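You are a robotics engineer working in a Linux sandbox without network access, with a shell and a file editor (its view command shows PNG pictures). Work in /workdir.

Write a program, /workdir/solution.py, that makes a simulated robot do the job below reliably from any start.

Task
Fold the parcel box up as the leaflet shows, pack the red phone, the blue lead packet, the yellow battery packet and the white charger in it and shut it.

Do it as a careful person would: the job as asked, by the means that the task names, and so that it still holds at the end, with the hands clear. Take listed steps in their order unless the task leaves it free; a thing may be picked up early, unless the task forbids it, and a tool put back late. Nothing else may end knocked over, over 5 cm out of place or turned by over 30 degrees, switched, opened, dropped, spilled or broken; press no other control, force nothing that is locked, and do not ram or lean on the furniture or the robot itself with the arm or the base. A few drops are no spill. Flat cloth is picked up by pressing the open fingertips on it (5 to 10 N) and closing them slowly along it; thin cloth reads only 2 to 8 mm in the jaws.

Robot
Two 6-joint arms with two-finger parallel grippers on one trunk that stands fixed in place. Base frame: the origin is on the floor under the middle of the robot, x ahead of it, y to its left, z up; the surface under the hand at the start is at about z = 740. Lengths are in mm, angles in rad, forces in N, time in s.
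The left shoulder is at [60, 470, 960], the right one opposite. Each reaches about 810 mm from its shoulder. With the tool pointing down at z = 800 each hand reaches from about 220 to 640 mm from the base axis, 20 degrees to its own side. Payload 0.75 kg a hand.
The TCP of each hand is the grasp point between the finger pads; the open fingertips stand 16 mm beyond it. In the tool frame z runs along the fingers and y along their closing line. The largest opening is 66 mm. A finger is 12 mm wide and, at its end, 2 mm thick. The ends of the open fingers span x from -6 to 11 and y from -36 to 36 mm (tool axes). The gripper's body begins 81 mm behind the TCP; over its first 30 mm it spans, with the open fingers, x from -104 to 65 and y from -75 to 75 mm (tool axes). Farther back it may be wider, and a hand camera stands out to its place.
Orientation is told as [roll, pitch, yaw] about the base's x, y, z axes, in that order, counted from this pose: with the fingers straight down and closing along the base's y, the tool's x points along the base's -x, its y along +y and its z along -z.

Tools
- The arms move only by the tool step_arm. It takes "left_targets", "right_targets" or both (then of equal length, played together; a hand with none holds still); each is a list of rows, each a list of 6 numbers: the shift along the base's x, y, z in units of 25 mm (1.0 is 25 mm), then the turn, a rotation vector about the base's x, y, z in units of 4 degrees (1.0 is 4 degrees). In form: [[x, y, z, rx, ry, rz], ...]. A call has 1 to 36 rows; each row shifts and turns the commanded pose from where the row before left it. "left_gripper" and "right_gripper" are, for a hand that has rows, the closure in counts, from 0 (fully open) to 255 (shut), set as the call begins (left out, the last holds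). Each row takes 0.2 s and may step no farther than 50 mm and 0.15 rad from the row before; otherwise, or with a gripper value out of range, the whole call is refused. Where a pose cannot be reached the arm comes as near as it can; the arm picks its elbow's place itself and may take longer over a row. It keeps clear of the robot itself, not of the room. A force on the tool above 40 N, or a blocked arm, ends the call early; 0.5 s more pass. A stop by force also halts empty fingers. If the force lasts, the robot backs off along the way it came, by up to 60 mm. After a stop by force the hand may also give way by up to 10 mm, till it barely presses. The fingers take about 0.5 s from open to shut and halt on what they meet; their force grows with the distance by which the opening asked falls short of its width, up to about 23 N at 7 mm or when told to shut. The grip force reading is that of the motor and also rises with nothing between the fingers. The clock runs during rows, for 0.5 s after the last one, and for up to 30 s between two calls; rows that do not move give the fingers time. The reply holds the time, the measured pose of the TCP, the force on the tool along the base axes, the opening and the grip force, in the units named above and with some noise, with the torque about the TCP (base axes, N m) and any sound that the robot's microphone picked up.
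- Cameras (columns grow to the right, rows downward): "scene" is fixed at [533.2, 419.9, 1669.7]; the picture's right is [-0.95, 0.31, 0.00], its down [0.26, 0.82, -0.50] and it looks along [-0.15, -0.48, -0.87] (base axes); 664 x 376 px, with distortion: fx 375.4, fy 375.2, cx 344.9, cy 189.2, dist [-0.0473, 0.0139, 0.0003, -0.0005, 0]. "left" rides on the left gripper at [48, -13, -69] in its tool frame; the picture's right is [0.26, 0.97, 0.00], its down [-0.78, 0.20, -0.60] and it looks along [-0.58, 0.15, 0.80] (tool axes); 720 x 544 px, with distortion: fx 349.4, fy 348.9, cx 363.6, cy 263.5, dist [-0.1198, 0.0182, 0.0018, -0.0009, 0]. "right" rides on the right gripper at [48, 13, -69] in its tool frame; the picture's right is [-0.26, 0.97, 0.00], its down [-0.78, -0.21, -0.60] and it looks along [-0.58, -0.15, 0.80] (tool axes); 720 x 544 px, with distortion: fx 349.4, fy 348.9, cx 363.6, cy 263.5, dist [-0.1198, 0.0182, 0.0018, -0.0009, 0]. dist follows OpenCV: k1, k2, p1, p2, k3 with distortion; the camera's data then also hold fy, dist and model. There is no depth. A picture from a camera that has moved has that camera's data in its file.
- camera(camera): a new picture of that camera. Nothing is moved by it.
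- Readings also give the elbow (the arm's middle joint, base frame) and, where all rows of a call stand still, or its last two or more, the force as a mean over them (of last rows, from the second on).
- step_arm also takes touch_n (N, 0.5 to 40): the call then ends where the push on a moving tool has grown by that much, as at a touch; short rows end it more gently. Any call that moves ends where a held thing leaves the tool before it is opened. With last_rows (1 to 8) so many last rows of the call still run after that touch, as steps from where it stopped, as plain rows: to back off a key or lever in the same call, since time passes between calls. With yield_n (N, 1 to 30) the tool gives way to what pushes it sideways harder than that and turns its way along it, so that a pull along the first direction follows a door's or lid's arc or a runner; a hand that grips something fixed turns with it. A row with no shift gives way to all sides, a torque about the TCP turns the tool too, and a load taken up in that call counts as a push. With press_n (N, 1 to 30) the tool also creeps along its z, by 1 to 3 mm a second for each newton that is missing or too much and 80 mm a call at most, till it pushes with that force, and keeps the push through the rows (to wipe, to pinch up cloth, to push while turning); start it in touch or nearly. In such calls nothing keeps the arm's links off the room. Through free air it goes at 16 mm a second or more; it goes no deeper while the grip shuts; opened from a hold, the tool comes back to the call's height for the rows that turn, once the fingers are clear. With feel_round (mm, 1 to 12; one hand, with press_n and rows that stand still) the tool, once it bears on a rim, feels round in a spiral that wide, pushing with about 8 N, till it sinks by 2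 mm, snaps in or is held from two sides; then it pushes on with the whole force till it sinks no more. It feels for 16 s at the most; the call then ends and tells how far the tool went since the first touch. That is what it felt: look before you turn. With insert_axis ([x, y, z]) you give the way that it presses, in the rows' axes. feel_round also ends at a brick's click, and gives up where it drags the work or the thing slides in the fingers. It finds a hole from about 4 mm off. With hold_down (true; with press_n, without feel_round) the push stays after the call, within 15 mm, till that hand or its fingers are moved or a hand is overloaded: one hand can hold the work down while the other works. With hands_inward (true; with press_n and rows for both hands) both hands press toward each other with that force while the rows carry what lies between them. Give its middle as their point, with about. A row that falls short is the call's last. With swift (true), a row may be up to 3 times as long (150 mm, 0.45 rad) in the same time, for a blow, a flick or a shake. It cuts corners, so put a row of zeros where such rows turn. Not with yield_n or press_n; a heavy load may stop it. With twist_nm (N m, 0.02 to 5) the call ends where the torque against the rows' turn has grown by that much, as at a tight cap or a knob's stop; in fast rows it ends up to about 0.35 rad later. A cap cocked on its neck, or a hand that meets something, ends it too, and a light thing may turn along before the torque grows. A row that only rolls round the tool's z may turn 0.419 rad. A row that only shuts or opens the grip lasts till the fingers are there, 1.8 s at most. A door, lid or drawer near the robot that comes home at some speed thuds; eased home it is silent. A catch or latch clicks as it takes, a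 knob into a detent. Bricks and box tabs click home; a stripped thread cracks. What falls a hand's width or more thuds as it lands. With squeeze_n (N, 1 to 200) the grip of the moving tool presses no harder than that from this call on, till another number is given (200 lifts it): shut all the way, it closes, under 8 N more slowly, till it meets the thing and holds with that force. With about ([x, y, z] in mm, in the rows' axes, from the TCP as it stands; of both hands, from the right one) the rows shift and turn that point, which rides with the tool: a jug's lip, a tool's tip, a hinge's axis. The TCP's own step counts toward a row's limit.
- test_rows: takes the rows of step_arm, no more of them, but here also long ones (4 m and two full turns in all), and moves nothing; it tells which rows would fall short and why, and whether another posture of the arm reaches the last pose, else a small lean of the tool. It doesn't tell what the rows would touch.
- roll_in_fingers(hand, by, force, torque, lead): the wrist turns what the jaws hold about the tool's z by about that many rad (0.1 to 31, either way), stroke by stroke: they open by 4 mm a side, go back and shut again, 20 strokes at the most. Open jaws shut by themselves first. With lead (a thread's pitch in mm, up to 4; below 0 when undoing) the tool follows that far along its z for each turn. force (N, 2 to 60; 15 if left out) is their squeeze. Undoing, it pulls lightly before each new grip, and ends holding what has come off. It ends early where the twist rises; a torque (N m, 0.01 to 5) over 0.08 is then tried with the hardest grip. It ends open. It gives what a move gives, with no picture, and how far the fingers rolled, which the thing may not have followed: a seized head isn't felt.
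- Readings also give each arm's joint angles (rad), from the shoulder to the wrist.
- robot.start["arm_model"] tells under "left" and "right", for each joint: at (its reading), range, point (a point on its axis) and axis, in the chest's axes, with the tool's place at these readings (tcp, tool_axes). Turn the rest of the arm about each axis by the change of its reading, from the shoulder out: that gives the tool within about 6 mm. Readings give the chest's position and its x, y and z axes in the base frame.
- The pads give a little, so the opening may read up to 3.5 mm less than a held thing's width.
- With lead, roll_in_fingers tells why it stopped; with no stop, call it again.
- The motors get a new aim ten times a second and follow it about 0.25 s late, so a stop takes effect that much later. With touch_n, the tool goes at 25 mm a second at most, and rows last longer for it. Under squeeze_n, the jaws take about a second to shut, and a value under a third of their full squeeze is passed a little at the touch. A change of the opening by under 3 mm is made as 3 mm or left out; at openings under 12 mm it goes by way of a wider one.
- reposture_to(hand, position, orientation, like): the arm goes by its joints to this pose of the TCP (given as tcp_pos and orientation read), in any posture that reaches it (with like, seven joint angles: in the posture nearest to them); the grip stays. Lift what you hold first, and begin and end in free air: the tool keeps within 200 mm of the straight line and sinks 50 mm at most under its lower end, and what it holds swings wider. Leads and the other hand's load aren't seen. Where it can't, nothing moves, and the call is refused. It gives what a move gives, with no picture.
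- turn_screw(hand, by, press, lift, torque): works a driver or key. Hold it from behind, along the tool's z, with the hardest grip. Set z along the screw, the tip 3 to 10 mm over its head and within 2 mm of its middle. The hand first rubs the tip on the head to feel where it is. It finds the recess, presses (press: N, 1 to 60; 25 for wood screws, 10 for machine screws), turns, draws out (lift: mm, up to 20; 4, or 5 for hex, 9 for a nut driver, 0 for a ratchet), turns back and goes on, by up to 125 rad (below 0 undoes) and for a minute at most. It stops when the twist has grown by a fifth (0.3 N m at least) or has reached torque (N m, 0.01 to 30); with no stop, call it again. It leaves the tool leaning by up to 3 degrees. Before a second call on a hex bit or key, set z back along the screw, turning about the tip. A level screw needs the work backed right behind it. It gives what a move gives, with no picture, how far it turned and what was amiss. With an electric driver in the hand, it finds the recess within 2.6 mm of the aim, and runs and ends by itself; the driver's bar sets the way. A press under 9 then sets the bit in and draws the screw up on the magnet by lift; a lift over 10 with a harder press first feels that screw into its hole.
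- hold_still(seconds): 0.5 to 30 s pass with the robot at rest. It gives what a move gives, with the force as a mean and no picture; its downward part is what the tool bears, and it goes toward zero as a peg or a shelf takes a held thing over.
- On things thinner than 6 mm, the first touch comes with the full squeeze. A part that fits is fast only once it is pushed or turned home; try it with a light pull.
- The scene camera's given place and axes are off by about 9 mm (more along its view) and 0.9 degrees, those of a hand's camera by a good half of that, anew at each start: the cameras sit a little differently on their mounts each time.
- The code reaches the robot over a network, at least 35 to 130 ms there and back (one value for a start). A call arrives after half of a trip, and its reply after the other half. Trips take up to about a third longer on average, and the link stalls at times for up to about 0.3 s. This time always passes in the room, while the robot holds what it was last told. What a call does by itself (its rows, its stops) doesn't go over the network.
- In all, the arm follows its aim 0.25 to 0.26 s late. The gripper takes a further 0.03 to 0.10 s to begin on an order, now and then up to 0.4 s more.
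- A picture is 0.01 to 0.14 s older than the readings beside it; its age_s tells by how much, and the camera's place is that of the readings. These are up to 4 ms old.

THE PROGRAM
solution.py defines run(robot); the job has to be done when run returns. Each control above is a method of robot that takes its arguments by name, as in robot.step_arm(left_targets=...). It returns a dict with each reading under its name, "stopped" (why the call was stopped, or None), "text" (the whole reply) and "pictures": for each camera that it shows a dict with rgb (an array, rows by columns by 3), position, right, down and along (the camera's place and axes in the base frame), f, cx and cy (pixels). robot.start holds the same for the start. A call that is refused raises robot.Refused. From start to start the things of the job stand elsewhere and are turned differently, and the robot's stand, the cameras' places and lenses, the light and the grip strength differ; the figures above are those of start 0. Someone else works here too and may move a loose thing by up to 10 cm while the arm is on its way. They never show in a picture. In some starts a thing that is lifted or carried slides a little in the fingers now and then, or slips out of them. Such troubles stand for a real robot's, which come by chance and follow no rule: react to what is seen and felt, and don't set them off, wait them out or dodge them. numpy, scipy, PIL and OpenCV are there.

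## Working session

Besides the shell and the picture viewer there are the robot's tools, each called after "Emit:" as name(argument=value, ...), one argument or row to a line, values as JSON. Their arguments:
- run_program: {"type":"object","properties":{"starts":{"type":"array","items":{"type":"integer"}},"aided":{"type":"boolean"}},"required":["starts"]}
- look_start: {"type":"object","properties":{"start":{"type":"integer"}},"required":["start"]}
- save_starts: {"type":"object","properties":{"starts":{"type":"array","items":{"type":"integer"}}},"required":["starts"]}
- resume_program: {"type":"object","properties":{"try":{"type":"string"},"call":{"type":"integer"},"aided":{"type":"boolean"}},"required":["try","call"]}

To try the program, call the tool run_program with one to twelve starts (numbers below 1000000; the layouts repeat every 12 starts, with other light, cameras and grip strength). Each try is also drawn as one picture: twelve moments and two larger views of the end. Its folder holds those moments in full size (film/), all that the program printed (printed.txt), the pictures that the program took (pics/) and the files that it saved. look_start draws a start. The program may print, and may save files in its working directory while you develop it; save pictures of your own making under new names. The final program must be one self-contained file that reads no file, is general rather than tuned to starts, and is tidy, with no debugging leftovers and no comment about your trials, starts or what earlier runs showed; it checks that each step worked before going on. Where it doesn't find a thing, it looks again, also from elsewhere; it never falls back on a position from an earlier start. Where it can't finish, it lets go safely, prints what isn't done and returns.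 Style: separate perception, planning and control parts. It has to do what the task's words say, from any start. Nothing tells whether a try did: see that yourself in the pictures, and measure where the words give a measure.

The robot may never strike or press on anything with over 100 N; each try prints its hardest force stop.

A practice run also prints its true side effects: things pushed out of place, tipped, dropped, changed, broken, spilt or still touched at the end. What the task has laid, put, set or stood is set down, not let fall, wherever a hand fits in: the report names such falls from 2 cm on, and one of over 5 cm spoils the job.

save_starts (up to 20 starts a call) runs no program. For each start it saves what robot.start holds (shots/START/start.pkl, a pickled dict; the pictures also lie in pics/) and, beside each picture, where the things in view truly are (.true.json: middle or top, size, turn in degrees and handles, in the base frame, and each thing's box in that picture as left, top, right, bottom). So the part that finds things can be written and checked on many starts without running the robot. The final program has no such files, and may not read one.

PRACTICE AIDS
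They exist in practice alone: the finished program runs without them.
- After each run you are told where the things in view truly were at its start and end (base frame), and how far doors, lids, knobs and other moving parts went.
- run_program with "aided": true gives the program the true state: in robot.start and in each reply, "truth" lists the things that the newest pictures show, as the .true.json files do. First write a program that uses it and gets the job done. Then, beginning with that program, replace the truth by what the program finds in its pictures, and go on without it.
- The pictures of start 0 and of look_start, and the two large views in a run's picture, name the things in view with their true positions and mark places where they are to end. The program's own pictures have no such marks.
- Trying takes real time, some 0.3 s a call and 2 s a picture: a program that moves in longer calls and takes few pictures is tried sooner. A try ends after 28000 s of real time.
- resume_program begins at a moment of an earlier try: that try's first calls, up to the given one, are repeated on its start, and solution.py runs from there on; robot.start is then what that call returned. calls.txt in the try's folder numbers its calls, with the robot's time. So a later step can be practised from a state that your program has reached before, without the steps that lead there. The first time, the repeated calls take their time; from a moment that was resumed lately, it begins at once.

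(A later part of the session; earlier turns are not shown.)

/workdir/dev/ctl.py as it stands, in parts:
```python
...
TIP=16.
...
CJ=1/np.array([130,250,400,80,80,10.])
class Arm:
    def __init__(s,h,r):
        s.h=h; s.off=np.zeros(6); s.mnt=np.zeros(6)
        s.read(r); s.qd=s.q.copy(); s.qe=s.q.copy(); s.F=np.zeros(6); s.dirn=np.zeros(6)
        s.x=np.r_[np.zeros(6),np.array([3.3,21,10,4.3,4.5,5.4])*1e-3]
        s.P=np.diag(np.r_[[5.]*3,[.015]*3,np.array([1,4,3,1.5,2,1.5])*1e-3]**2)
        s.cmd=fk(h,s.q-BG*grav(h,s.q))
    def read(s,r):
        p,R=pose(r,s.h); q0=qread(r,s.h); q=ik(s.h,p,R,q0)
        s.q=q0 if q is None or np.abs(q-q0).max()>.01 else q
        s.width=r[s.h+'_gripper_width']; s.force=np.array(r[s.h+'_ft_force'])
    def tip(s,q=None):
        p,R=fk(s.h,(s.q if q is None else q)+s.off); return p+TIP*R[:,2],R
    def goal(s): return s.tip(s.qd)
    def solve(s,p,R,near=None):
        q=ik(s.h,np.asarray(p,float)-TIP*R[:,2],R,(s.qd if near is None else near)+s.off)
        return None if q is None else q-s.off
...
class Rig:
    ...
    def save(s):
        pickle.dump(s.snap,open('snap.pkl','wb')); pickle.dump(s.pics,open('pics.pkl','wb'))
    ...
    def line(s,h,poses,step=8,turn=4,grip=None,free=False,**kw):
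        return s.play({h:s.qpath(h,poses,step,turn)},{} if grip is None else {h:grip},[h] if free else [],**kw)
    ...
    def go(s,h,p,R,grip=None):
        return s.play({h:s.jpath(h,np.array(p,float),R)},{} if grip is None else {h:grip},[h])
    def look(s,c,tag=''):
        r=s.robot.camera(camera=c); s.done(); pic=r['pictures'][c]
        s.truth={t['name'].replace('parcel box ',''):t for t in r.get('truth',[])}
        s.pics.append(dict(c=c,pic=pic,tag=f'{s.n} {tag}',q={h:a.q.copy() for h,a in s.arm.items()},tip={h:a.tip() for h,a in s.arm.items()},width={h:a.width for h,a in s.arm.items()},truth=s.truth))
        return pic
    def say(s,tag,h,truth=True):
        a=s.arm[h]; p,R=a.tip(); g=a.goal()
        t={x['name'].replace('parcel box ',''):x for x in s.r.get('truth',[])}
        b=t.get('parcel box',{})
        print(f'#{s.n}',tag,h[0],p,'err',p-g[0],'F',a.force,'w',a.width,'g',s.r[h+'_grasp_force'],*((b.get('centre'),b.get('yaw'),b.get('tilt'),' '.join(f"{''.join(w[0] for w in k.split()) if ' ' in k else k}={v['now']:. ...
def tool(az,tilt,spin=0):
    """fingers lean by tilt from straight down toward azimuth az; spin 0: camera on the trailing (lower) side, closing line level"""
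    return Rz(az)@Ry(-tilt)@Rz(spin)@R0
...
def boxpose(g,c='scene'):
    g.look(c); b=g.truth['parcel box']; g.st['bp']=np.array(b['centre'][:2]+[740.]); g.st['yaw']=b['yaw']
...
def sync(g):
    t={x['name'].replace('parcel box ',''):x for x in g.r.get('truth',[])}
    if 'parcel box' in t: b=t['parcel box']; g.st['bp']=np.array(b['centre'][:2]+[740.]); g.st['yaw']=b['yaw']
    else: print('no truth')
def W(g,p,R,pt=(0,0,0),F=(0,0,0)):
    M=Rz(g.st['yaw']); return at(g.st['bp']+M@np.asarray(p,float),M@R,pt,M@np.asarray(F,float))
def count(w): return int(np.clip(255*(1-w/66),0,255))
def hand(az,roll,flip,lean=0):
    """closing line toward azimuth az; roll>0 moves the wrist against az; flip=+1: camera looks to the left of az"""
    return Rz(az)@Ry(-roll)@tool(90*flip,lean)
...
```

```bash
cd /workdir; ls runs/019_start7 runs/019_start7/pics runs/019_start7/film start0 start0/pics shots/7 shots/7/pics pics; cat dev/cam.py dev/flatfit.py dev/clear.py dev/dry.py dev/sheet.py; python3 -c "
import json;d=json.load(open('shots/7/pics/000_scene.true.json'));print(json.dumps(d)[:5000])"
```

```text
pics:

runs/019_start7:
calls.txt
film
film.png
pics
pics.pkl
printed.txt
snap.pkl
solution.py

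runs/019_start7/film:
00_17s.png
01_22s.png
02_35s.png
03_41s.png
04_58s.png
05_64s.png
06_84s.png
07_91s.png
08_113s.png
09_119s.png
10_141s.png
11_141s.png

runs/019_start7/pics:
011_right.json
011_right.png
012_right.json
012_right.png
041_right.json
041_right.png
062_right.json
062_right.png
063_left.json
063_left.png

shots/7:
pics
start.pkl

shots/7/pics:
000_left.json
000_left.png
000_left.true.json
000_right.json
000_right.png
000_right.true.json
000_scene.json
000_scene.png
000_scene.true.json

start0:
pics

start0/pics:
000_left.json
000_left.png
000_right.json
000_right.png
000_scene.json
000_scene.png
import numpy as np, cv2
from kin import *
def camT(pic):
    R=np.array([pic['right'],pic['down'],pic['along']],float).T
    u,_,vt=np.linalg.svd(R)
    return np.array(pic['position'],float),u@vt
def proj(pic,P,pos=None,R=None):
    if pos is None: pos,R=camT(pic)
    X=(np.asarray(P,float)-pos)@R
    z=np.maximum(X[...,2],1e-3); x=X[...,0]/z; y=X[...,1]/z
    k1,k2,p1,p2,k3=pic['dist']; r2=np.minimum(x*x+y*y,4.0); d=1+r2*(k1+r2*(k2+r2*k3))
    u=(x*d+2*p1*x*y+p2*(r2+2*x*x))*pic['f']+pic['cx']; v=(y*d+p1*(r2+2*y*y)+2*p2*x*y)*pic['fy']+pic['cy']
    return np.stack([u,v],-1),X[...,2]
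def rays(pic,uv):
    K=np.array([[pic['f'],0,pic['cx']],[0,pic['fy'],pic['cy']],[0,0,1]])
    n=cv2.undistortPointsIter(np.asarray(uv,float).reshape(-1,1,2),K,np.array(pic['dist'],float),None,None,(3,30,1e-6)).reshape(-1,2)
    return np.c_[n,np.ones(len(n))]
def rectify(pic,pos,R,xs,ys,z=743,bp=np.zeros(3),bR=np.eye(3)):
    X,Y=np.meshgrid(xs,ys); P=np.stack([X,Y,np.full_like(X,z)],-1)@bR.T+bp
    uv,d=proj(pic,P,pos,R); uv[d<10]=-1
    return cv2.remap(pic['rgb'],uv[...,0].astype('f4'),uv[...,1].astype('f4'),cv2.INTER_LINEAR)
import numpy as np, cv2
from cam import *
from scipy.ndimage import map_coordinates, gaussian_filter1d
TH=2.6
HALF=[(0,-196.2),(39,-196.2),(41,-199),(69,-199),(71,-196.2),(96.7,-196.2),(96.7,-137),None,(105,-137.5),(144,-137.5),(154.7,-118),(154.7,-78.3),(156.6,-78.3),(156.6,78.3),(154.7,78.3),(154.7,118),(144,137.5),(105,137.5),None,(98,143),(108,144.5),(117,150.5),(126.5,161),(136.5,177.5),(145.5,197),(145.5,266.5),(98,283.5),None,(94,291),(82,339),(0,339)]
def segs(half=None):
    half=half or HALF
    S=[(a,b) for a,b in zip(half[:-1],half[1:]) if a and b]
    return np.array(S+[((-b[0],b[1]),(-a[0],a[1])) for a,b in S],float)
LINES=[((103.9,-84),(103.9,-134)),((103.9,84),(103.9,134)),((41,-76.2),(69,-76.2))]
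CREASE=[((101.5,-70),(101.5,70)),((0,-81.7),(30,-81.7)),((0,81.6),(95,81.6)),((0,136.8),(90,136.8)),((0,290.5),(85,290.5)),((98,150),(98,280)),((110,78.3),(150,78.3)),((110,-78.3),(150,-78.3))]
def mirror(Ls): return np.array(list(Ls)+[((-b[0],b[1]),(-a[0],a[1])) for a,b in Ls],float)
def sample(S,step=5):
    P=[];T=[];I=[]
    for i,(a,b) in enumerate(S):
        L=np.linalg.norm(b-a); n=int(L/step)
        if L<4: continue
        n=max(n,1)
        for t in (np.arange(n)+.5)/n: P.append(a+(b-a)*t); T.append((b-a)/L); I.append(i)
    return np.array(P),np.array(T),np.array(I)
def feats(pic):
    im=cv2.GaussianBlur(pic['rgb'].astype('f4'),(0,0),0.8)
    s=im.sum(2)+10
    c=(im[...,0]-im[...,2])/s
    dark=cv2.morphologyEx((s<190).astype('u1'),cv2.MORPH_OPEN,np.ones((11,11)))
    bad=cv2.dilate(dark,np.ones((7,7)))
    return c,np.log(s),bad
def fit(pic,pos,R,F,ranges=(30,20,12,8,5,4),lines=True):
    c,lg,bad=F; H,W=c.shape
    P,T,I=sample(segs()); N=np.c_[T[:,1],-T[:,0]]
    PL,TL,IL=sample(mirror(LINES)); PC,TC,IC=sample(mirror(CREASE),8)
    for rg in ranges:
        z=np.where(((pos[:2]-P)*N).sum(1)>0,0,TH)
        P3=np.r_[np.c_[P,z],np.c_[PL,np.full(len(PL),TH*.5)],np.c_[PC,np.full(len(PC),TH)]]; T3=np.c_[np.r_[T,TL,TC],np.zeros(len(P3))]
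        kind=np.r_[np.zeros(len(P)),np.ones(len(PL)),np.full(len(PC),2)]; ids=np.r_[I,IL+100,IC+200]
        uv,d=proj(pic,P3,pos,R); t=proj(pic,P3+T3*.5,pos,R)[0]-uv; t/=np.linalg.norm(t,axis=1)[:,None]+1e-9
        n=np.c_[t[:,1],-t[:,0]]; o=proj(pic,P3+np.c_[T3[:,1],-T3[:,0],T3[:,2]]*.5,pos,R)[0]-uv; sc=(o*n).sum(1)*2; n*=np.sign(sc)[:,None]; sc=np.abs(sc)
        okk=(d>30)&(uv[:,0]>3)&(uv[:,0]<W-4)&(uv[:,1]>3)&(uv[:,1]<H-4)
        if rg>8: okk&=kind<2
        s=np.arange(-rg-3,rg+4)
        pts=uv[:,None]+s[None,:,None]*n[:,None]
        g=lambda im:sum(map_coordinates(im,[pts[...,1]+k*t[:,None,1],pts[...,0]+k*t[:,None,0]],order=1,mode='nearest') for k in(-2,0,2))/3
        pc=g(c); pl=g(lg); pb=g(bad.astype('f4'))>0
        e=-gaussian_filter1d(pc,1.0,axis=1,order=1)/0.012
        e1=gaussian_filter1d(pl,1.5,axis=1,order=2)/0.02; e2=gaussian_filter1d(pl,2.5,axis=1,order=2)/0.002
        e=np.where(kind[:,None]==0,e,np.where(kind[:,None]==1,e1,e2)); e[pb]=0; e[:,:3]=0; e[:,-3:]=0
        k=np.argmax(e*np.exp(-.5*(s/rg)**2),1); k=np.clip(k,1,len(s)-2); ii=np.arange(len(k))
        a,b,cc=e[ii,k-1],e[ii,k],e[ii,k+1]
        off=s[k]+np.clip(.5*(a-cc)/np.minimum(a-2*b+cc,-1e-6),-1,1)
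        okk&=(b>1)&~pb[:,len(s)//2]
        tgt=uv+off[:,None]*n
        for it in range(4):
            f=lambda x:((proj(pic,P3[okk],pos+x[:3],rm(x[3:])@R)[0]-tgt[okk])*n[okk]).sum(1)
            r0=f(np.zeros(6)); J=np.array([(f(np.eye(6)[j]*h)-r0)/h for j,h in enumerate([.01]*3+[1e-4]*3)]).T
            w=1/(1+(r0/(rg*.2))**2)*np.where(kind[okk]==2,.3,1)
            Hh=J.T@(J*w[:,None]); x=-np.linalg.solve(Hh+np.diag([1e-2]*3+[1e3]*3),J.T@(w*r0))
            pos=pos+x[:3]; R=rm(x[3:])@R
    return pos,R,dict(res=-r0/sc[okk],px=r0,ids=ids[okk],sc=sc[okk],uv=uv[okk],tgt=tgt[okk],cov=np.linalg.inv(Hh+1e-6*np.eye(6)))
import numpy as np
from kin import *
from scipy.spatial import cKDTree
def boxpts(lo,hi,step=8):
    g=[np.linspace(a,b,max(2,int(np.ceil((b-a)/step))+1)) for a,b in zip(lo,hi)]
    P=np.stack(np.meshgrid(*g,indexing='ij'),-1).reshape(-1,3)
    return P[(np.isclose(P,lo)|np.isclose(P,hi)).any(1)]
def handpts(w):
    P=[boxpts((-30,-75,-122),(30,75,-88)),boxpts((-105,-21,-148),(-30,21,-100)),boxpts((30,-28,-107),(62,28,-85)),boxpts((-30,-30,-216),(30,30,-122))]
    for t in np.linspace(0,88,23):
        k=min(t,75)/75
        for s in (-1,1):
            q=boxpts((-3-25*k,w/2+t*.07,-t),(9+24*k,w/2+2+30*k,-t),6); q[:,1]*=s; P.append(q)
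    return np.vstack(P)
def armpts(h,q,w):
    p,R,pts,_=fk(h,q,True); H=handpts(w)@R.T+p+16*R[:,2]
    return H,np.linspace(pts[2],pts[4],25)
def gap(ql,qr,wl,wr):
    (Hl,Fl),(Hr,Fr)=armpts('left',ql,wl),armpts('right',qr,wr); d=lambda A,B:cKDTree(A).query(B)[0].min()
    return min(d(Hl,Hr),d(Hl,Fr)-35,d(Fl,Hr)-35,d(Fl,Fr)-70)
def room(h,q,w):
    H,F=armpts(h,q,w); p,R=fk(h,q); body=((H-p)@R[:,2])<-20
    return np.maximum(H[:,0]-195,H[:,2]-833).min(),H[body,2].min()-740
"""dry run of solution.py against a perfect kinematic robot: reach and clearance only"""
import sys,pickle,runpy,os; sys.path.insert(0,'/workdir/dev')
import numpy as np, ctl
from kin import *
def play(s,qs,grip={},free=(),**kw):
    n=max(len(v) for v in qs.values()); qs={h:list(v)+[v[-1]]*(n-len(v)) for h,v in qs.items()}
    Q={h:[q[:6]+a.off for q in qs[h]] if h in qs else [a.qd+a.off]*n for h,a in s.arm.items()}; ws={h:max(a.width,66*(1-grip[h]/255) if h in grip else 0) for h,a in s.arm.items()}
    ks=sorted({*range(0,n,3),n-1}); gp=min(ctl.clear.gap(Q['left'][k],Q['right'][k],ws['left'],ws['right']) for k in ks); r=np.min([ctl.clear.room(h,Q[h][k],ws[h]) for h in qs for k in ks],0)
    s.n+=(n+35)//36
    if gp<12 or r[0]<8 or r[1]<0: print(f'  !{s.n} {s.__dict__.get("tag","")} gap {gp:.0f} deck {r[0]:.0f} table {r[1]:.0f}')
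    for h in qs: a=s.arm[h]; a.qd=a.q=qs[h][-1][:6]; a.F=qs[h][-1][6:]
    for h in grip: s.arm[h].width=66*(1-grip[h]/255)
    return {'stopped':None}
ctl.Rig.play=play; ctl.Rig.say=lambda s,tag,*a:s.__dict__.update(tag='after '+tag); ctl.Rig.save=lambda s:0; ctl.Rig.look=lambda s,*a:0
ctl.sync=lambda g:g.st.update({} if len(sys.argv)<2 or 'dry' in g.st else dict(dry=1,bp=np.array([float(sys.argv[1]),float(sys.argv[2]),740]),yaw=float(sys.argv[3]))); ctl.boxpose=lambda g,c=0:ctl.sync(g)
class R: start=pickle.load(open('/workdir/shots/7/start.pkl','rb'))
runpy.run_path('/workdir/solution.py')['run'](R); print('dry ok')
import sys,pickle,cv2,numpy as np,glob
run=sorted(glob.glob('/workdir/runs/%s*'%sys.argv[1]))[-1] if sys.argv[1]!='last' else sorted(glob.glob('/workdir/runs/*'))[-1]
P=pickle.load(open(run+'/pics.pkl','rb')); cols=int(sys.argv[2]) if len(sys.argv)>2 else 3
if len(sys.argv)>3: P=[P[int(i)] for i in sys.argv[3].split(',')] if ',' in sys.argv[3] else P[slice(*[int(x) if x else None for x in sys.argv[3].split(':')])]
W=1440//cols; H=W*544//720; ims=[]
for e in P:
    im=e['pic']['rgb'][:,:,::-1]
    if e['c']!='scene': im=im[::-1,::-1]
    k=min(W/im.shape[1],H/im.shape[0]); im=cv2.resize(im,None,fx=k,fy=k,interpolation=cv2.INTER_AREA); o=np.zeros((H,W,3),'u1'); o[:im.shape[0],:im.shape[1]]=im[:H,:W]
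    cv2.putText(o,e['c'][0]+e['tag'],(3,15),0,.55,(0,255,255),1,cv2.LINE_AA); ims.append(o)
while len(ims)%cols: ims.append(np.zeros((H,W,3),'u1'))
cv2.imwrite('/workdir/w/a.png',np.vstack([np.hstack(ims[i:i+cols]) for i in range(0,len(ims),cols)]))
{"time_s": 0.0, "things": [{"name": "parcel box", "centre": [374.0, -13.0, 741.0], "size": [203.0, 163.0, 3.0], "yaw": -173.0, "tilt": 0, "foot_top_z": [740.0, 743.0], "box": [330, 196, 387, 226]}, {"name": "red phone", "centre": [289.0, 369.0, 748.0], "size": [49.0, 112.0, 17.0], "yaw": -99.0, "tilt": 0, "foot_top_z": [740.0, 757.0], "box": [292, 173, 316, 184]}, {"name": "parcel box inside", "top": [375.0, -14.0, 743.0], "size": [176.0, 126.0], "yaw": -173.0}, {"name": "blue lead packet", "centre": [414.0, 263.0, 750.0], "size": [42.0, 85.0, 20.0], "yaw": 144.0, "tilt": 0, "foot_top_z": [740.0, 760.0], "box": [330, 175, 340, 187]}, {"name": "yellow battery packet", "centre": [570.0, 366.0, 748.0], "size": [44.0, 66.0, 16.0], "yaw": 21.0, "tilt": 0, "foot_top_z": [740.0, 756.0]}, {"name": "white charger", "centre": [302.0, 276.0, 752.0], "size": [40.0, 52.0, 24.0], "yaw": 53.0, "tilt": 0, "foot_top_z": [740.0, 764.0], "box": [309, 181, 320, 190]}, {"name": "parcel box right side", "centre": [246.0, -28.0, 741.0], "moves": "turns", "axis": [-0.12, 0.99, 0.0], "pivot": [274.0, -25.0, 741.0], "now": 0.0, "shut_open": [90.0, 0.0], "box": [326, 211, 345, 232]}, {"name": "parcel box right front ear", "centre": [233.0, 79.0, 741.0], "handles": [[235.0, 102.0, 741.0]], "moves": "turns", "axis": [0.99, 0.12, 0.0], "pivot": [236.0, 50.0, 741.0], "now": -0.0, "shut_open": [90.0, 0.0], "box": [320, 206, 329, 214]}, {"name": "parcel box front wall", "centre": [361.0, 96.0, 741.0], "moves": "turns", "axis": [0.99, 0.12, 0.0], "pivot": [365.0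, 68.0, 741.0], "now": -0.0, "shut_open": [90.0, 0.0], "box": [323, 192, 364, 211]}, {"name": "parcel box wall top", "centre": [358.0, 127.0, 741.0], "moves": "turns", "axis": [0.99, 0.12, 0.0], "pivot": [358.0, 123.0, 741.0], "now": -0.0, "shut_open": [90.0, 0.0]}, {"name": "parcel box right back ear", "centre": [259.0, -135.0, 741.0], "handles": [[266.0, -157.0, 741.0]], "moves": "turns", "axis": [-0.99, -0.12, 0.0], "pivot": [255.0, -106.0, 741.0], "now": 0.0, "shut_open": [90.0, 0.0]}, {"name": "parcel box inner wall", "centre": [354.0, 157.0, 741.0], "handles": [[352.0, 176.0, 741.0]], "moves": "turns", "axis": [0.99, 0.12, 0.0], "pivot": [357.0, 130.0, 741.0], "now": -0.0, "shut_open": [90.0, 0.0], "box": [317, 188, 343, 205]}, {"name": "parcel box back wall", "centre": [387.0, -121.0, 741.0], "moves": "turns", "axis": [-0.99, -0.12, 0.0], "pivot": [384.0, -94.0, 741.0], "now": -0.0, "shut_open": [90.0, 0.0], "box": [357, 212, 395, 235]}, {"name": "parcel box left side", "centre": [503.0, 3.0, 741.0], "moves": "turns", "axis": [0.12, -0.99, 0.0], "pivot": [475.0, 0.0, 741.0], "now": 0.0, "shut_open": [90.0, 0.0], "box": [365, 193, 395, 211]}, {"name": "parcel box left front ear", "centre": [490.0, 110.0, 741.0], "handles": [[476.0, 131.0, 741.0]], "moves": "turns", "axis": [0.99, 0.12, 0.0], "pivot": [494.0, 81.0, 741.0], "now": -0.0, "shut_open": [90.0, 0.0], "box": [357, 188, 373, 197]}, {"name": "parcel box right lid wing", "centre": [283.0, -242.0, 741.0], "handles": [[267.0, -257.0, 741.0]], "moves": "turns", "axis": [-0.12, 0.99, 0.0], "pivot": [304.0, -236.0, 741.0], "now": 0.0, "shut_open": [90.0, 0.0], "box": [360, 235, 383, 254]}]}
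```

View /workdir/start0/pics/000_scene.png

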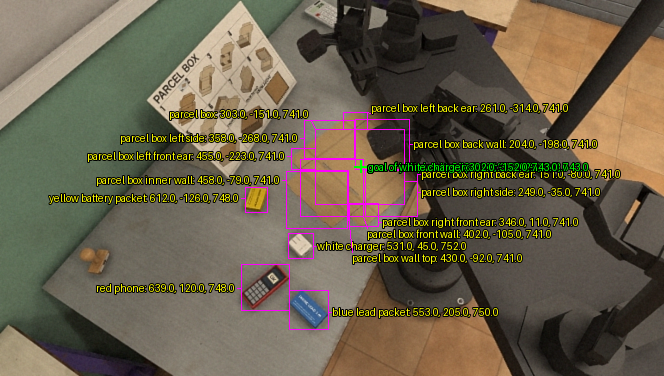

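View /workdir/runs/018_start7/film.png

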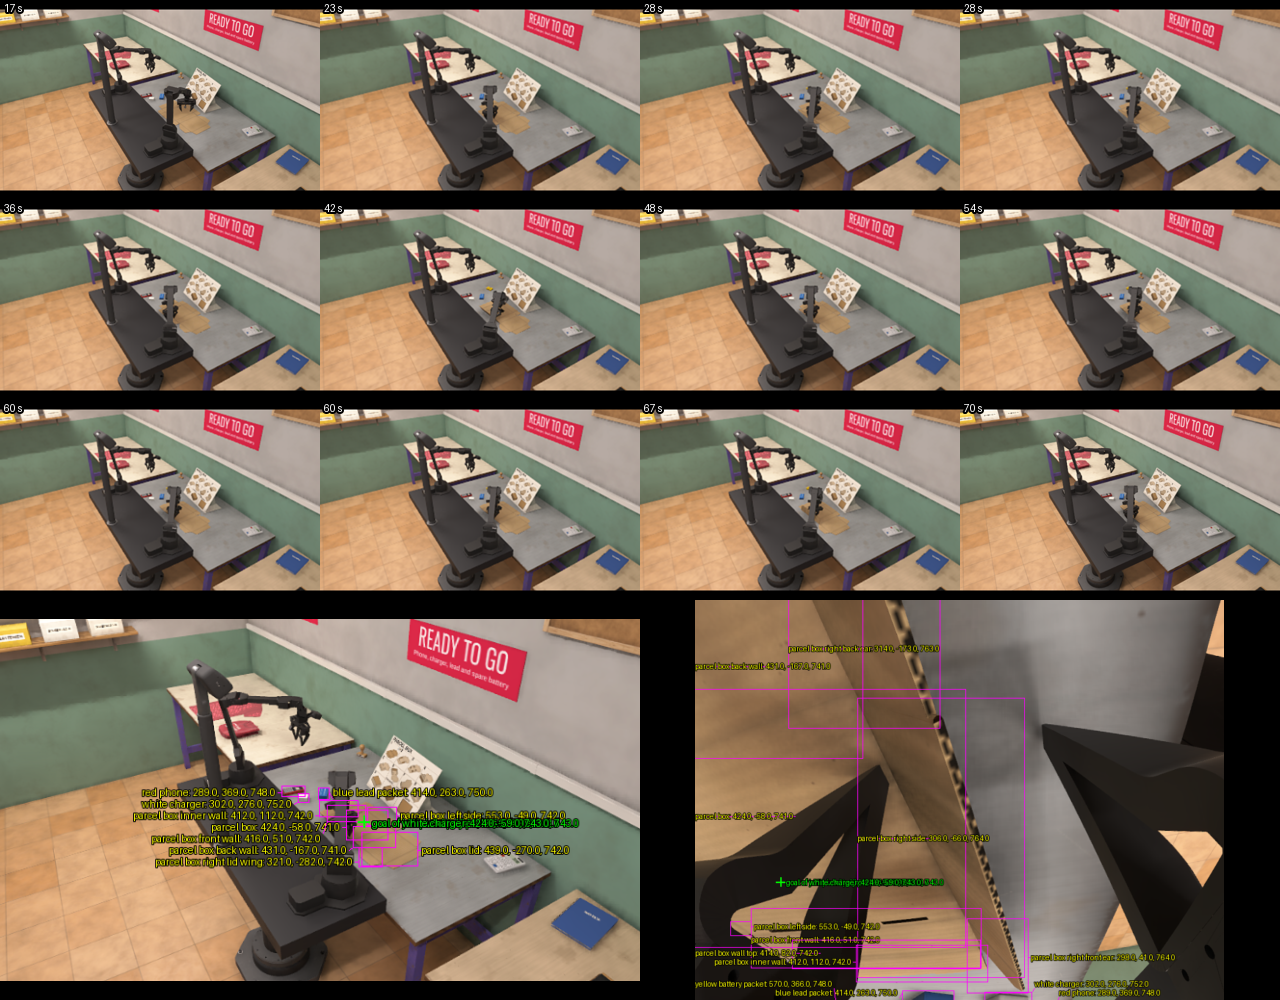

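```bash
cd /workdir; cat runs/018_start7/printed.txt | cut -c1-260; cat runs/018_start7/solution.py; ls runs/00[2-5]*/pics | head -60
```

```text
#11 press r [ 292.3 -106.2  740.3] err [-1.9 -2.3 -1.1] F [ 0.4 -1.5 25.1] w 66.0 g 0.0 [417.0, -56.0, 741.0] -175.0 0 
#12 shut r [ 295.  -106.1  740.4] err [-1.3 -2.4 -1.1] F [-3.9 -7.7 24.4] w 57.2 g 14.1 [415.0, -56.0, 741.0] -175.0 0 
#13 roll8 r [ 295.5 -105.8  745.5] err [-3.  -2.3 -1.2] F [ -8.4 -10.4  25. ] w 56.7 g 16.8 [415.0, -56.0, 741.0] -175.0 0 rs=11
#14 roll18 r [ 296.3 -105.2  750.6] err [-3.4 -1.8 -1.3] F [ -8.6 -12.9  25.6] w 55.2 g 11.6 [415.0, -56.0, 741.0] -175.0 0 rs=21
#15 roll30 r [ 299.  -104.6  756.1] err [-3.2 -1.4 -1.5] F [-11.8 -11.5  25.8] w 54.2 g 9.6 [416.0, -56.0, 741.0] -175.0 0 rs=34
#16 roll45 r [ 304.5 -103.1  759.6] err [-2.4 -0.3 -4.2] F [ -9.7 -10.1  22.9] w 47.6 g 0.0 [418.0, -55.0, 741.0] -175.0 0 rs=13
#17 open r [ 301.1 -102.   765.6] err [-3.1  1.1 -1. ] F [7.6 9.4 3. ] w 65.3 g 0.0 [421.0, -54.0, 741.0] -175.0 0 rs=13
#18 back r [ 291.2 -104.3  741.6] err [-3.  -0.4 -1. ] F [4.4 8.9 7.2] w 65.9 g 0.1 [421.0, -54.0, 741.0] -175.0 0 rs=13
#19 shut r [ 296.8 -104.1  741.6] err [-2.9 -0.7 -1. ] F [-6.2 -6.4 20.6] w 51.7 g 7.0 [419.0, -54.0, 741.0] -175.0 0 rs=13
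#20 roll15 r [ 298.2 -103.8  748.6] err [-4.  -0.6 -0.9] F [-9.4 -8.3 21.7] w 51.7 g 6.8 [419.0, -54.0, 741.0] -175.0 0 rs=28
#21 roll30 r [ 301.6 -103.3  755.4] err [-3.3 -0.4 -0.7] F [-12.  -10.7  22.8] w 51.6 g 6.8 [419.0, -54.0, 741.0] -175.0 0 rs=43
#22 roll45 r [ 306.4 -102.8  760.8] err [-2.8 -0.2 -0.7] F [-13.4 -12.7  23.4] w 51.6 g 6.7 [420.0, -54.0, 741.0] -175.0 0 rs=58
#26 back r [ 295.2 -106.1  741.3] err [ 1.  -2.2 -1.3] F [ 2.3  0.3 21.3] w 66.0 g 0.2 [423.0, -56.0, 741.0] -176.0 0 rs=26
#27 shut r [ 302.4 -105.5  741.3] err [ 2.7 -2.1 -1.3] F [ 1.2 -2.3 17.2] w 48.4 g 5.8 [421.0, -56.0, 741.0] -175.0 0 rs=26
#28 roll15 r [ 303.6 -104.8  747.9] err [-0.2 -1.8 -1.2] F [ -6.8 -10.1  19.8] w 47.5 g 7.3 [421.0, -56.0, 741.0] -175.0 0 rs=41
#29 roll30 r [ 306.3 -104.7  753.9] err [-0.5 -1.9 -1.1] F [ -9.  -10.7  21.1] w 46.7 g 5.3 [421.0, -56.0, 741.0] -175.0 0 rs=57
#30 roll45 r [ 310.4 -103.8  759.3] err [-0.6 -1.4 -0.5] F [-12.  -14.8  24.1] w 45.5 g 5.9 [421.0, -56.0, 741.0] -175.0 0 rs=72
#34 back r [ 294.9 -106.5  741.2] err [ 0.7 -2.6 -1.4] F [ 2.9  0.6 21.7] w 66.0 g 0.9 [422.0, -57.0, 741.0] -175.0 0 rs=34
#35 shut r [ 302.9 -105.8  741.1] err [ 3.2 -2.4 -1.5] F [-0.3 -5.3 19.1] w 47.1 g 2.0 [420.0, -57.0, 741.0] -175.0 0 rs=34
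#36 roll15 r [ 304.7 -105.3  747.3] err [ 0.2 -2.3 -1.7] F [-4.8 -8.5 19.9] w 42.6 g 6.9 [420.0, -57.0, 741.0] -175.0 0 rs=51
#37 roll30 r [ 307.9 -103.8  752.6] err [-1.  -1.2 -1.2] F [ -9.4 -11.6  21.9] w 40.0 g 7.4 [420.0, -56.0, 741.0] -175.0 0 rs=68
#38 roll45 r [ 314.9 -102.5  753.5] err [ 1.6 -0.2 -4. ] F [-5.9 -8.1 16.3] w 29.8 g 2.8 [419.0, -56.0, 741.0] -175.0 0 rs=97
  #40 stopped in row 5 (right hand): the held thing left the tool; the commanded pose is now the measured one []
#42 back r [ 299.1 -105.   741.2] err [ 4.9 -1.1 -1.4] F [ 4.8  2.3 22.6] w 66.0 g 0.6 [424.0, -58.0, 741.0] -176.0 0 rs=53
import sys; sys.path.insert(0,'/workdir/dev')
from ctl import *
def run(robot):
    g=Rig(robot,('009_start7',7)); h='right'
    try:
        sx=1; boxpose(g,'right')
        Rr=lambda ro:Rz(g.st['yaw'])@Ry(-ro*sx)@tool(-90,0)
        sg=-np.sign((Rr(0)[:,1])@V(g,sx,0,0))
        PB=lambda ro,w,F,dz=0,d=9:at(B(g,sx*(101.5-d),40,2.6+dz),Rr(ro),(3,sg*(w/2+1),0),(0,0,-F))
        g.go(h,*PB(-2,66,0,40)[:2],grip=0); g.line(h,[PB(-2,66,0,8)],free=True)
        g.line(h,[PB(-2,66,0),PB(-2,66,22)],step=3); g.say('press',h)
        g.line(h,[PB(-2,62,22)]*5,grip=60,squeeze_n=16); g.say('shut',h)
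        for ro in (8,18,30,45):
            g.line(h,[PB(ro,58,22)],turn=2.5); g.say(f'roll{ro}',h)
        g.line(h,[PB(45,66,12)]*3,grip=0); g.say('open',h)
        g.line(h,[PB(0,66,18)]); g.say('back',h)
        for it in range(3):
            g.line(h,[PB(0,55,18)]*5,grip=230,squeeze_n=8); g.say('shut',h)
            for ro in (15,30,45):
                g.line(h,[PB(ro,g.arm[h].width,18)],turn=4); g.say(f'roll{ro}',h)
            g.look(h)
            g.line(h,[PB(20,g.arm[h].width,10)],turn=6); g.line(h,[PB(0,66,10)],grip=0); g.line(h,[PB(0,66,18)]); g.say('back',h)
    finally: g.save()
runs/002_start11/pics:
000_left.json
000_left.png
000_right.json
000_right.png
000_scene.json
000_scene.png

runs/003_start11/pics:
000_left.json
000_left.png
000_right.json
000_right.png
000_scene.json
000_scene.png
002_right.json
002_right.png
004_right.json
004_right.png
006_right.json
006_right.png
009_right.json
009_right.png
011_right.json
011_right.png
017_scene.json
017_scene.png

runs/004_start11/pics:
000_left.json
000_left.png
000_right.json
000_right.png
000_scene.json
000_scene.png
002_right.json
002_right.png
005_right.json
005_right.png
007_right.json
007_right.png
009_right.json
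009_right.png
035_right.json
035_right.png
038_left.json
038_left.png
040_left.json
040_left.png
041_scene.json
041_scene.png

runs/005_start7/pics:
000_left.json
000_left.png
000_right.json
000_right.png
000_scene.json
000_scene.png
004_right.json
```

```bash
cd /workdir; head -22 runs/019_start7/calls.txt | cut -c1-150; head -12 runs/019_start7/printed.txt | cut -c1-220
python3 - <<'E'
import re
s=open('dev/ctl.py').read()
s=s.replace("return p+TIP*R[:,2],R\n    def goal","return p+TIP*R[:,2]+s.bias,R\n    def goal").replace("np.asarray(p,float)-TIP*R[:,2],R,(s.qd","np.asarray(p,float)-s.bias-TIP*R[:,2],R,(s.qd").replace("class Arm:\n","class Arm:\n    bias=np.zeros(3)\n")
s+='''
def hold(g,h,xy,az,lean=33,F=22,w=66,z=2.6):
    R=tool(az,lean); pt=(9 if lean>3 else 3,0,0); P=lambda dz,F=0:W(g,[*xy,z+dz],R,pt,(0,0,-F))
    g.go(h,*P(75)[:2],grip=count(w)); g.line(h,[P(8)],step=12,free=True); g.line(h,[P(0),P(0,F)],step=4)
def lift(g,h,H,az,L,flip,tag='',z=2.6,ro=27,sq=16,wait=3,d=None):
    n=Rz(az)@np.array([1.,0,0]); H=np.array([*H,z]); a=g.arm[h]
    if d is None: d=min((66-L)/2,7)
    def PB(ro,w,F,dz=0):
        R=hand(az,ro,flip); return W(g,H-n*(d+1)+[0,0,dz],R,(3,-np.sign(R[:,1]@n)*(w/2+1),0),(0,0,-F))
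    g.go(h,*PB(-2,66,0,75)[:2],grip=0); g.line(h,[PB(-2,66,0,8)],free=True,step=12)
    g.line(h,[PB(-2,66,0),PB(-2,66,20)],step=3); g.say(tag+' land',h)
    w=L+d; g.line(h,[PB(-2,w,22)]*4,grip=count(w-11),squeeze_n=sq); g.say(tag+' shut',h); print('d %.1f'%(a.width+1.7-L))
    w=a.width+1; g.line(h,[PB(ro,w,22)]*int(1+wait*5),turn=4); g.say(tag+' top',h)
    g.line(h,[PB(ro*.7,w,8),PB(ro*.4,w,4)],turn=5)
    g.line(h,[PB(ro*.2,66,0,3),PB(0,66,0,8)],grip=0,turn=5); g.say(tag+' rel',h)
def sweep(g,h,H,az,L,flip,th0,th1,wait,tag='',lean=0,r=40,F=0,first=True):
    n=Rz(az)@np.array([1.,0,0]); H=np.array([*H,1.3]); R=hand(az,-2,flip,lean); pt=(9 if lean>3 else -3 if lean<-3 else 3,np.sign(R[:,1]@n)*33,0)
    P=lambda u,z,F=(0,0,0):W(g,H+n*u+[0,0,z],R,pt,F); c=lambda t:np.cos(np.radians(t)); s=lambda t:np.sin(np.radians(t))
    ps=[]
    for t in np.r_[np.arange(th0,th1,10),th1]:
        if t<=90: k=L-7; ps.append(P(k*c(t),max(k*s(t)-(k-r)*1.5,1)))
        else: ps.append(P(r*c(t)+1.3*s(t),r*s(t)-1.3*c(t)))
    g.line(h,[P(L*c(th0)+9,max(L*s(th0)-12,1)+8),P(L*c(th0)+9,max(L*s(th0)-12,1))],grip=0)
    g.line(h,ps,step=10); g.say(tag+' over',h)
    if F: g.line(h,[P(r*c(th1),r*s(th1)+1.3,(0,0,-F))]); g.say(tag+' press',h)
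    p=g.arm[h].goal()
    g.line(h,[(*p,g.arm[h].F)]*int(wait*5+1))
    g.line(h,[P(r*c(t)+3*s(t),r*s(t)-3*c(t)) for t in np.arange(th1-20,85,-20)]+[P(18,r),P(25,L+20)],step=14,free=True); g.say(tag+' rest',h)
'''
open('dev/ctl.py','w').write(s)
E
cat > solution.py <<'E'
import sys; sys.path.insert(0,'/workdir/dev')
from ctl import *
def run(robot):
    g=Rig(robot,('019_start7',19)); h='right'
    try:
        boxpose(g,'right'); g.arm[h].bias=np.array([-4.,0,0])
        hold(g,'left',(15,-65),90); g.say('hold','left'); sync(g)
        lift(g,h,(-101.5,45),180,55.1,1,'far'); sync(g)
        sweep(g,h,(-101.5,45),180,55.1,1,15,170,6,'far',F=4); g.look('left'); g.look(h)
    finally: g.save()
E
```

```text
1 4.7 s step_arm
2 6.5 s step_arm
3 8.3 s step_arm
4 12.3 s step_arm
5 14.6 s step_arm
6 16.5 s step_arm
7 16.6 s camera
8 16.7 s camera
9 19.6 s step_arm
10 21.6 s step_arm
11 23.4 s step_arm
12 28.1 s step_arm
13 30.5 s step_arm
14 33.0 s step_arm
15 35.0 s step_arm
16 37.2 s step_arm
17 38.7 s step_arm
18 41.2 s step_arm
19 43.9 s step_arm
20 46.8 s step_arm
21 57.6 s step_arm
22 60.5 s step_arm
#12 drag r [ 419.3 -143.8  742. ] err [-0.1 -1.8 -0.6] F [3.5 3.2 8. ] w 65.8 g 0.0 [419.0, -124.0, 741.0] -178.0 0 
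#17 far shut r [ 551.3 -162.9  743.1] err [ 5.8 -1.3  1.7] F [15.7  8.5 16.1] w 52.8 g 2.7 [418.0, -124.0, 742.0] -178.0 0 lbe=2
d -0.6000000000000014
#18 far top r [ 538.3 -165.7  754.9] err [ 0.7 -3.8 -0.8] F [11.5  5.8  9.8] w 50.4 g 0.1 [410.0, -126.0, 741.0] -179.0 0 
#19 far rel r [ 546.6 -161.7  747.3] err [-0.2 -0.2  0.7] F [-12.3  -8.2   1.9] w 66.0 g 0.0 [403.0, -126.0, 741.0] -178.0 0 
#20 far down r [ 529.1 -163.9  742.7] err [ 0.2 -0.3  0.1] F [-1.4 -1.2 24.2] w 66.0 g 0.1 [402.0, -126.0, 741.0] -178.0 0 
#21 far top r [ 509.9 -165.2  756.4] err [-3.4 -1.  -4.6] F [ 6.3  3.3 13.2] w 35.8 g 0.1 [404.0, -126.0, 741.0] -179.0 0 
#22 far rel r [ 528.6 -164.   747.5] err [-0.3 -0.3  0.9] F [-11.2  -7.7   2.2] w 65.8 g 0.1 [398.0, -128.0, 741.0] -178.0 0 
#23 far down r [ 507.7 -166.8  742.2] err [-0.2 -0.6 -0.4] F [ 3.8  0.8 24.5] w 65.7 g 0.0 [398.0, -128.0, 741.0] -178.0 0 
#25 far top r [ 476.4 -169.7  743.1] err [-2.7 -2.5 -4.2] F [ 0.4 -1.3 20.3] w 0.0 g 12.7 [400.0, -129.0, 741.0] -178.0 0 
#26 far rel r [ 508.2 -166.4  746.9] err [ 0.3 -0.2  0.3] F [-9.3 -7.   1.7] w 65.8 g 0.1 [391.0, -128.0, 741.0] -178.0 0 
  !30 gap 379 deck 2 table 47
```

```bash
cd /workdir; sed -i "s/('019_start7',19)/('019_start7',13)/" solution.py; python3 dev/dry.py 419 -124 -178
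```

```text
  !14  gap 1 deck 129 table 102
  !15  gap 1 deck 129 table 35
  !16  gap 1 deck 129 table 27
  !17 after hold gap 2 deck 167 table 110
d -3.7
  !25 after far rel gap 10 deck 186 table 42
  !26 after far over gap 10 deck 186 table 45
  !27 after far press gap 10 deck 186 table 45
dry ok
```

Emit:
resume_program(
  try="019_start7",
  call=13,
  aided=true,
)

```text
start 7: the program ran to its end; ended at 74 s after 18 calls; force stops 2, the hardest at 46 N; side effects: none; picture: runs/020_start7/film.png
truly, at the start (base frame, mm): parcel box middle [374.0, -13.0, 741.0], turned -173.0 degrees; red phone middle [289.0, 369.0, 748.0], turned -99.0 degrees; parcel box inside top [375.0, -14.0, 743.0], turned -173.0 degrees; blue lead packet middle [414.0, 263.0, 750.0], turned 144.0 degrees; yellow battery packet middle [570.0, 366.0, 748.0], turned 21.0 degrees; white charger middle [302.0, 276.0, 752.0], turned 53.0 degrees; parcel box right side middle [246.0, -28.0, 741.0], turned to 0.0 degrees (shut 90.0, open 0.0); parcel box right front ear middle [233.0, 79.0, 741.0], turned to -0.0 degrees (shut 90.0, open 0.0); parcel box front wall middle [361.0, 96.0, 741.0], turned to -0.0 degrees (shut 90.0, open 0.0); parcel box wall top middle [358.0, 127.0, 741.0], turned to -0.0 degrees (shut 90.0, open 0.0); parcel box right back ear middle [259.0, -135.0, 741.0], turned to 0.0 degrees (shut 90.0, open 0.0); parcel box inner wall middle [354.0, 157.0, 741.0], turned to -0.0 degrees (shut 90.0, open 0.0); parcel box back wall middle [387.0, -121.0, 741.0], turned to -0.0 degrees (shut 90.0, open 0.0); parcel box left side middle [503.0, 3.0, 741.0], turned to 0.0 degrees (shut 90.0, open 0.0); parcel box left front ear middle [490.0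, 110.0, 741.0], turned to -0.0 degrees (shut 90.0, open 0.0); parcel box right lid wing middle [283.0, -242.0, 741.0], turned to 0.0 degrees (shut 90.0, open 0.0)
truly, at the end (base frame, mm): parcel box middle [414.0, -119.0, 742.0], turned -178.0 degrees; red phone middle [289.0, 369.0, 748.0], turned -99.0 degrees; parcel box inside top [414.0, -121.0, 743.0], turned -178.0 degrees; blue lead packet middle [414.0, 263.0, 750.0], turned 144.0 degrees; yellow battery packet middle [570.0, 366.0, 748.0], turned 21.0 degrees; white charger middle [302.0, 276.0, 752.0], turned 53.0 degrees; parcel box front wall middle [410.0, -10.0, 742.0], turned to -0.0 degrees (shut 90.0, open 0.0); parcel box left side middle [543.0, -114.0, 742.0], turned to 0.0 degrees (shut 90.0, open 0.0); parcel box left back ear middle [547.0, -221.0, 742.0], turned to 0.2 degrees (shut 90.0, open 0.0); parcel box wall top middle [408.0, 21.0, 741.0], turned to 0.0 degrees (shut 90.0, open 0.0); parcel box inner wall middle [407.0, 51.0, 742.0], turned to 0.0 degrees (shut 90.0, open 0.0); parcel box back wall middle [419.0, -228.0, 741.0], turned to 0.0 degrees (shut 90.0, open 0.0); parcel box left front ear middle [539.0, -6.0, 742.0], turned to 0.0 degrees (shut 90.0, open 0.0); parcel box right side middle [285.0, -124.0, 742.0], turned to 0.3 degrees (shut 90.0, open 0.0); parcel box right front ear middle [281.0, -17.0, 742.0], turned to -0.0 degrees (shut 90.0, open 0.0); parcel box left lid wing middle [541.0, -331.0, 742.0], turned to 0.1 degrees (shut 90.0, open 0.0)
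truly, parts that move: parcel box right side turns from 90 (shut) to 0 (open) degrees: 0 at the start, 0 to 0.3 on the way, 0.3 at the end; parcel box right front ear turns from 90 (shut) to 0 (open) degrees: -0 at the start, -0 to -0 on the way, -0 at the end; parcel box front wall turns from 90 (shut) to 0 (open) degrees: -0 at the start, -0 to 0.2 on the way, -0 at the end; parcel box wall top turns from 90 (shut) to 0 (open) degrees: -0 at the start, -0 to -0 on the way, 0 at the end; parcel box right back ear turns from 90 (shut) to 0 (open) degrees: 0 at the start, 0 to 0.2 on the way, 0.2 at the end; parcel box inner wall turns from 90 (shut) to 0 (open) degrees: -0 at the start, -0 to -0 on the way, 0 at the end; parcel box back wall turns from 90 (shut) to 0 (open) degrees: -0 at the start, -0 to 0.2 on the way, 0 at the end; parcel box left side turns from 90 (shut) to 0 (open) degrees: 0 at the start, 0 to 0.3 on the way, 0 at the end
  !15 gap 1 deck 129 table 102
  !16 gap 1 deck 129 table 35
  !17 gap 1 deck 129 table 27
  #17 stopped in row 3 (left hand): the force on the tool passed its limit at 40 N (the readings are from after the stop) (hand on the other arm); the commanded pose is now the measured one []
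#17 hold l [419.6 -87.1 807.7] err [0. 0. 0.] F [ 2.5 -2.4  1.6] w 66.0 g 0.0 [419.0, -124.0, 741.0] -178.0 0 
  !18 gap 1 deck 167 table 110
  #20 stopped in row 7 (right hand): the force on the tool passed its limit at 46 N (the readings are from after the stop); the commanded pose is now the measured one []
#20 far land r [ 551.7 -180.7  741.7] err [0. 0. 0.] F [4.9 4.5 4.3] w 65.0 g 0.2 [419.0, -124.0, 741.0] -178.0 0 
#21 far shut r [ 553.2 -175.5  741.5] err [  6.6 -14.    0. ] F [ 9.2 -0.7 20.8] w 50.8 g 4.9 [420.0, -122.0, 741.0] -177.0 0 
d -2.6
  !22 gap 1 deck 223 table 28
#22 far top r [ 544.1 -175.5  754.1] err [  4.7 -13.7  -0.7] F [12.6  2.3  3.7] w 48.5 g 0.0 [415.0, -119.0, 741.0] -178.0 0 
  !23 gap 1 deck 229 table 30
#24 far rel r [ 555.1 -155.6  770. ] err [ 5.7  5.8 19.4] F [-14.1  -8.8   0.2] w 66.0 g 0.0 [414.0, -119.0, 742.0] -178.0 0 
  !26 gap 1 deck 181 table 38
#26 far over r [ 450.9 -157.8  765.9] err [ 6.1  2.1 15.2] F [3.  1.5 2.2] w 66.0 g 0.1 [414.0, -119.0, 742.0] -178.0 0 
  !27 gap 1 deck 181 table 45
#27 far press r [ 450.3 -157.5  764.5] err [ 5.7  2.5 13.8] F [5.1 3.2 7.5] w 66.0 g 0.1 [414.0, -119.0, 742.0] -178.0 0 
  !28 gap 1 deck 181 table 45
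  !29 gap 1 deck 184 table 52
#29 far rest r [ 514.9 -154.7  833.2] err [ 6.   3.1 15.7] F [-2.9 -1.8 -3.7] w 66.0 g 0.1 [414.0, -119.0, 742.0] -178.0 0
```

```bash
cd /workdir; cat >> dev/ctl.py <<'E'
def park(g,h):
    s=1 if h=='left' else -1; p,R=g.arm[h].goal()
    if p[2]<850: g.line(h,[(np.r_[p[:2],850],R)],step=25)
    g.go(h,[400,200 if s>0 else -400,900],tool(-90*s,10))
E
cat > solution.py <<'E'
import sys; sys.path.insert(0,'/workdir/dev')
from ctl import *
def run(robot):
    g=Rig(robot,('019_start7',13)); h='right'
    try:
        boxpose(g,'right'); g.arm[h].bias=np.array([-4.,0,0]); park(g,h)
        hold(g,'left',(20,-72),90); g.say('hold','left'); sync(g)
        lift(g,h,(-101.5,50),180,55.1,-1,'far'); sync(g)
        sweep(g,h,(-101.5,50),180,55.1,-1,15,170,6,'far',F=4); g.look('left'); g.look(h)
    finally: g.save()
E
python3 dev/dry.py 419 -124 -178;  sed -i 's/55.1,-1/55.1,1/' solution.py; python3 dev/dry.py 419 -124 -178
```

```text
d -3.7
dry ok
d -3.7
dry ok
```

Emit:
resume_program(
  try="019_start7",
  call=13,
  aided=true,
)

```text
start 7: the program ran to its end; ended at 79 s after 20 calls; force stops 0; side effects: px box is still touched; picture: runs/021_start7/film.png
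truly, at the start (base frame, mm): parcel box middle [374.0, -13.0, 741.0], turned -173.0 degrees; red phone middle [289.0, 369.0, 748.0], turned -99.0 degrees; parcel box inside top [375.0, -14.0, 743.0], turned -173.0 degrees; blue lead packet middle [414.0, 263.0, 750.0], turned 144.0 degrees; yellow battery packet middle [570.0, 366.0, 748.0], turned 21.0 degrees; white charger middle [302.0, 276.0, 752.0], turned 53.0 degrees; parcel box right side middle [246.0, -28.0, 741.0], turned to 0.0 degrees (shut 90.0, open 0.0); parcel box right front ear middle [233.0, 79.0, 741.0], turned to -0.0 degrees (shut 90.0, open 0.0); parcel box front wall middle [361.0, 96.0, 741.0], turned to -0.0 degrees (shut 90.0, open 0.0); parcel box wall top middle [358.0, 127.0, 741.0], turned to -0.0 degrees (shut 90.0, open 0.0); parcel box right back ear middle [259.0, -135.0, 741.0], turned to 0.0 degrees (shut 90.0, open 0.0); parcel box inner wall middle [354.0, 157.0, 741.0], turned to -0.0 degrees (shut 90.0, open 0.0); parcel box back wall middle [387.0, -121.0, 741.0], turned to -0.0 degrees (shut 90.0, open 0.0); parcel box left side middle [503.0, 3.0, 741.0], turned to 0.0 degrees (shut 90.0, open 0.0); parcel box left front ear middle [490.0, 110.0, 741.0], turned to -0.0 degrees (shut 90.0, open 0.0); parcel box right lid wing middle [283.0, -242.0, 741.0], turned to 0.0 degrees (shut 90.0, open 0.0)
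truly, at the end (base frame, mm): parcel box middle [417.0, -124.0, 741.0], turned -179.0 degrees; red phone middle [289.0, 369.0, 748.0], turned -99.0 degrees; parcel box inside top [417.0, -126.0, 743.0], turned -179.0 degrees; blue lead packet middle [414.0, 263.0, 750.0], turned 144.0 degrees; yellow battery packet middle [570.0, 366.0, 748.0], turned 21.0 degrees; white charger middle [302.0, 276.0, 752.0], turned 53.0 degrees; parcel box front wall middle [416.0, -15.0, 742.0], turned to 0.1 degrees (shut 90.0, open 0.0); parcel box wall top middle [415.0, 16.0, 742.0], turned to 0.0 degrees (shut 90.0, open 0.0); parcel box left back ear middle [530.0, -229.0, 769.0], turned to -15.8 degrees (shut 90.0, open 0.0); parcel box left side middle [520.0, -123.0, 769.0], turned to 87.4 degrees (shut 90.0, open 0.0); parcel box inner wall middle [415.0, 46.0, 742.0], turned to 0.0 degrees (shut 90.0, open 0.0); parcel box right front ear middle [287.0, -18.0, 742.0], turned to 0.0 degrees (shut 90.0, open 0.0); parcel box right side middle [288.0, -126.0, 742.0], turned to 0.3 degrees (shut 90.0, open 0.0); parcel box left front ear middle [526.0, -16.0, 769.0], turned to -15.8 degrees (shut 90.0, open 0.0); parcel box back wall middle [419.0, -233.0, 742.0], turned to 0.0 degrees (shut 90.0, open 0.0); parcel box left lid wing middle [539.0, -339.0, 742.0], turned to 0.0 degrees (shut 90.0, open 0.0)
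truly, parts that move: parcel box right side turns from 90 (shut) to 0 (open) degrees: 0 at the start, 0 to 0.3 on the way, 0.3 at the end; parcel box right front ear turns from 90 (shut) to 0 (open) degrees: -0 at the start, -0 to -0 on the way, 0 at the end; parcel box front wall turns from 90 (shut) to 0 (open) degrees: -0 at the start, -0 to 0.2 on the way, 0.1 at the end; parcel box wall top turns from 90 (shut) to 0 (open) degrees: -0 at the start, -0 to -0 on the way, 0 at the end; parcel box right back ear turns from 90 (shut) to 0 (open) degrees: 0 at the start, 0 to 0.2 on the way, 0.2 at the end; parcel box inner wall turns from 90 (shut) to 0 (open) degrees: -0 at the start, -0 to -0 on the way, 0 at the end; parcel box back wall turns from 90 (shut) to 0 (open) degrees: -0 at the start, -0 to 0.1 on the way, 0 at the end; parcel box left side turns from 90 (shut) to 0 (open) degrees: 0 at the start, 0 to 148.8 on the way, 87.4 at the end
#19 hold l [396.4 -60.5 747.3] err [-0.4 -0.2 -0.2] F [ 0.6 -3.1 23.5] w 65.9 g 0.1 [420.0, -124.0, 741.0] -178.0 0 
#22 far land r [ 548.4 -168.   741.3] err [-2.1 -1.5 -0.1] F [-4.1 -3.  24.5] w 66.0 g 0.1 [419.0, -124.0, 741.0] -178.0 0 
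#23 far shut r [ 549.9 -168.   741.9] err [ 2.  -1.4  0.4] F [ 0.4 -1.5  9.7] w 52.8 g 10.1 [419.0, -124.0, 741.0] -179.0 0 
d -0.6
#24 far top r [ 544.4 -169.6  755.5] err [ 3.  -2.8  0.2] F [17.2  8.6  8.1] w 51.6 g 8.5 [418.0, -124.0, 741.0] -179.0 0 ls=30
#26 far rel r [ 550.5 -166.2  751.1] err [-0.1  0.3  0.5] F [-14.4  -8.7   0.6] w 66.0 g 0.1 [418.0, -124.0, 741.0] -179.0 0 ls=13
#28 far over r [ 459.4 -169.7  765. ] err [11.3  0.8 14.4] F [ 6.1  0.5 15.8] w 66.0 g 0.0 [417.0, -124.0, 741.0] -179.0 0 lbe=-8 lfe=-8 ls=140
#29 far press r [ 458.3 -170.   763.2] err [10.3  0.5 12.5] F [ 6.8  2.5 18.1] w 66.0 g 0.1 [417.0, -124.0, 741.0] -179.0 0 lbe=-17 lfe=-17 ls=143
#31 far rest r [ 512.  -170.7  816.9] err [-0.3 -1.3 -0.6] F [-2.3 -1.3 -3.2] w 66.0 g 0.0 [417.0, -124.0, 741.0] -179.0 0 lbe=-16 lfe=-16 ls=87
```

```bash
cd /workdir; python3 dev/sheet.py last 2 -2:
```

```text
(no output)
```

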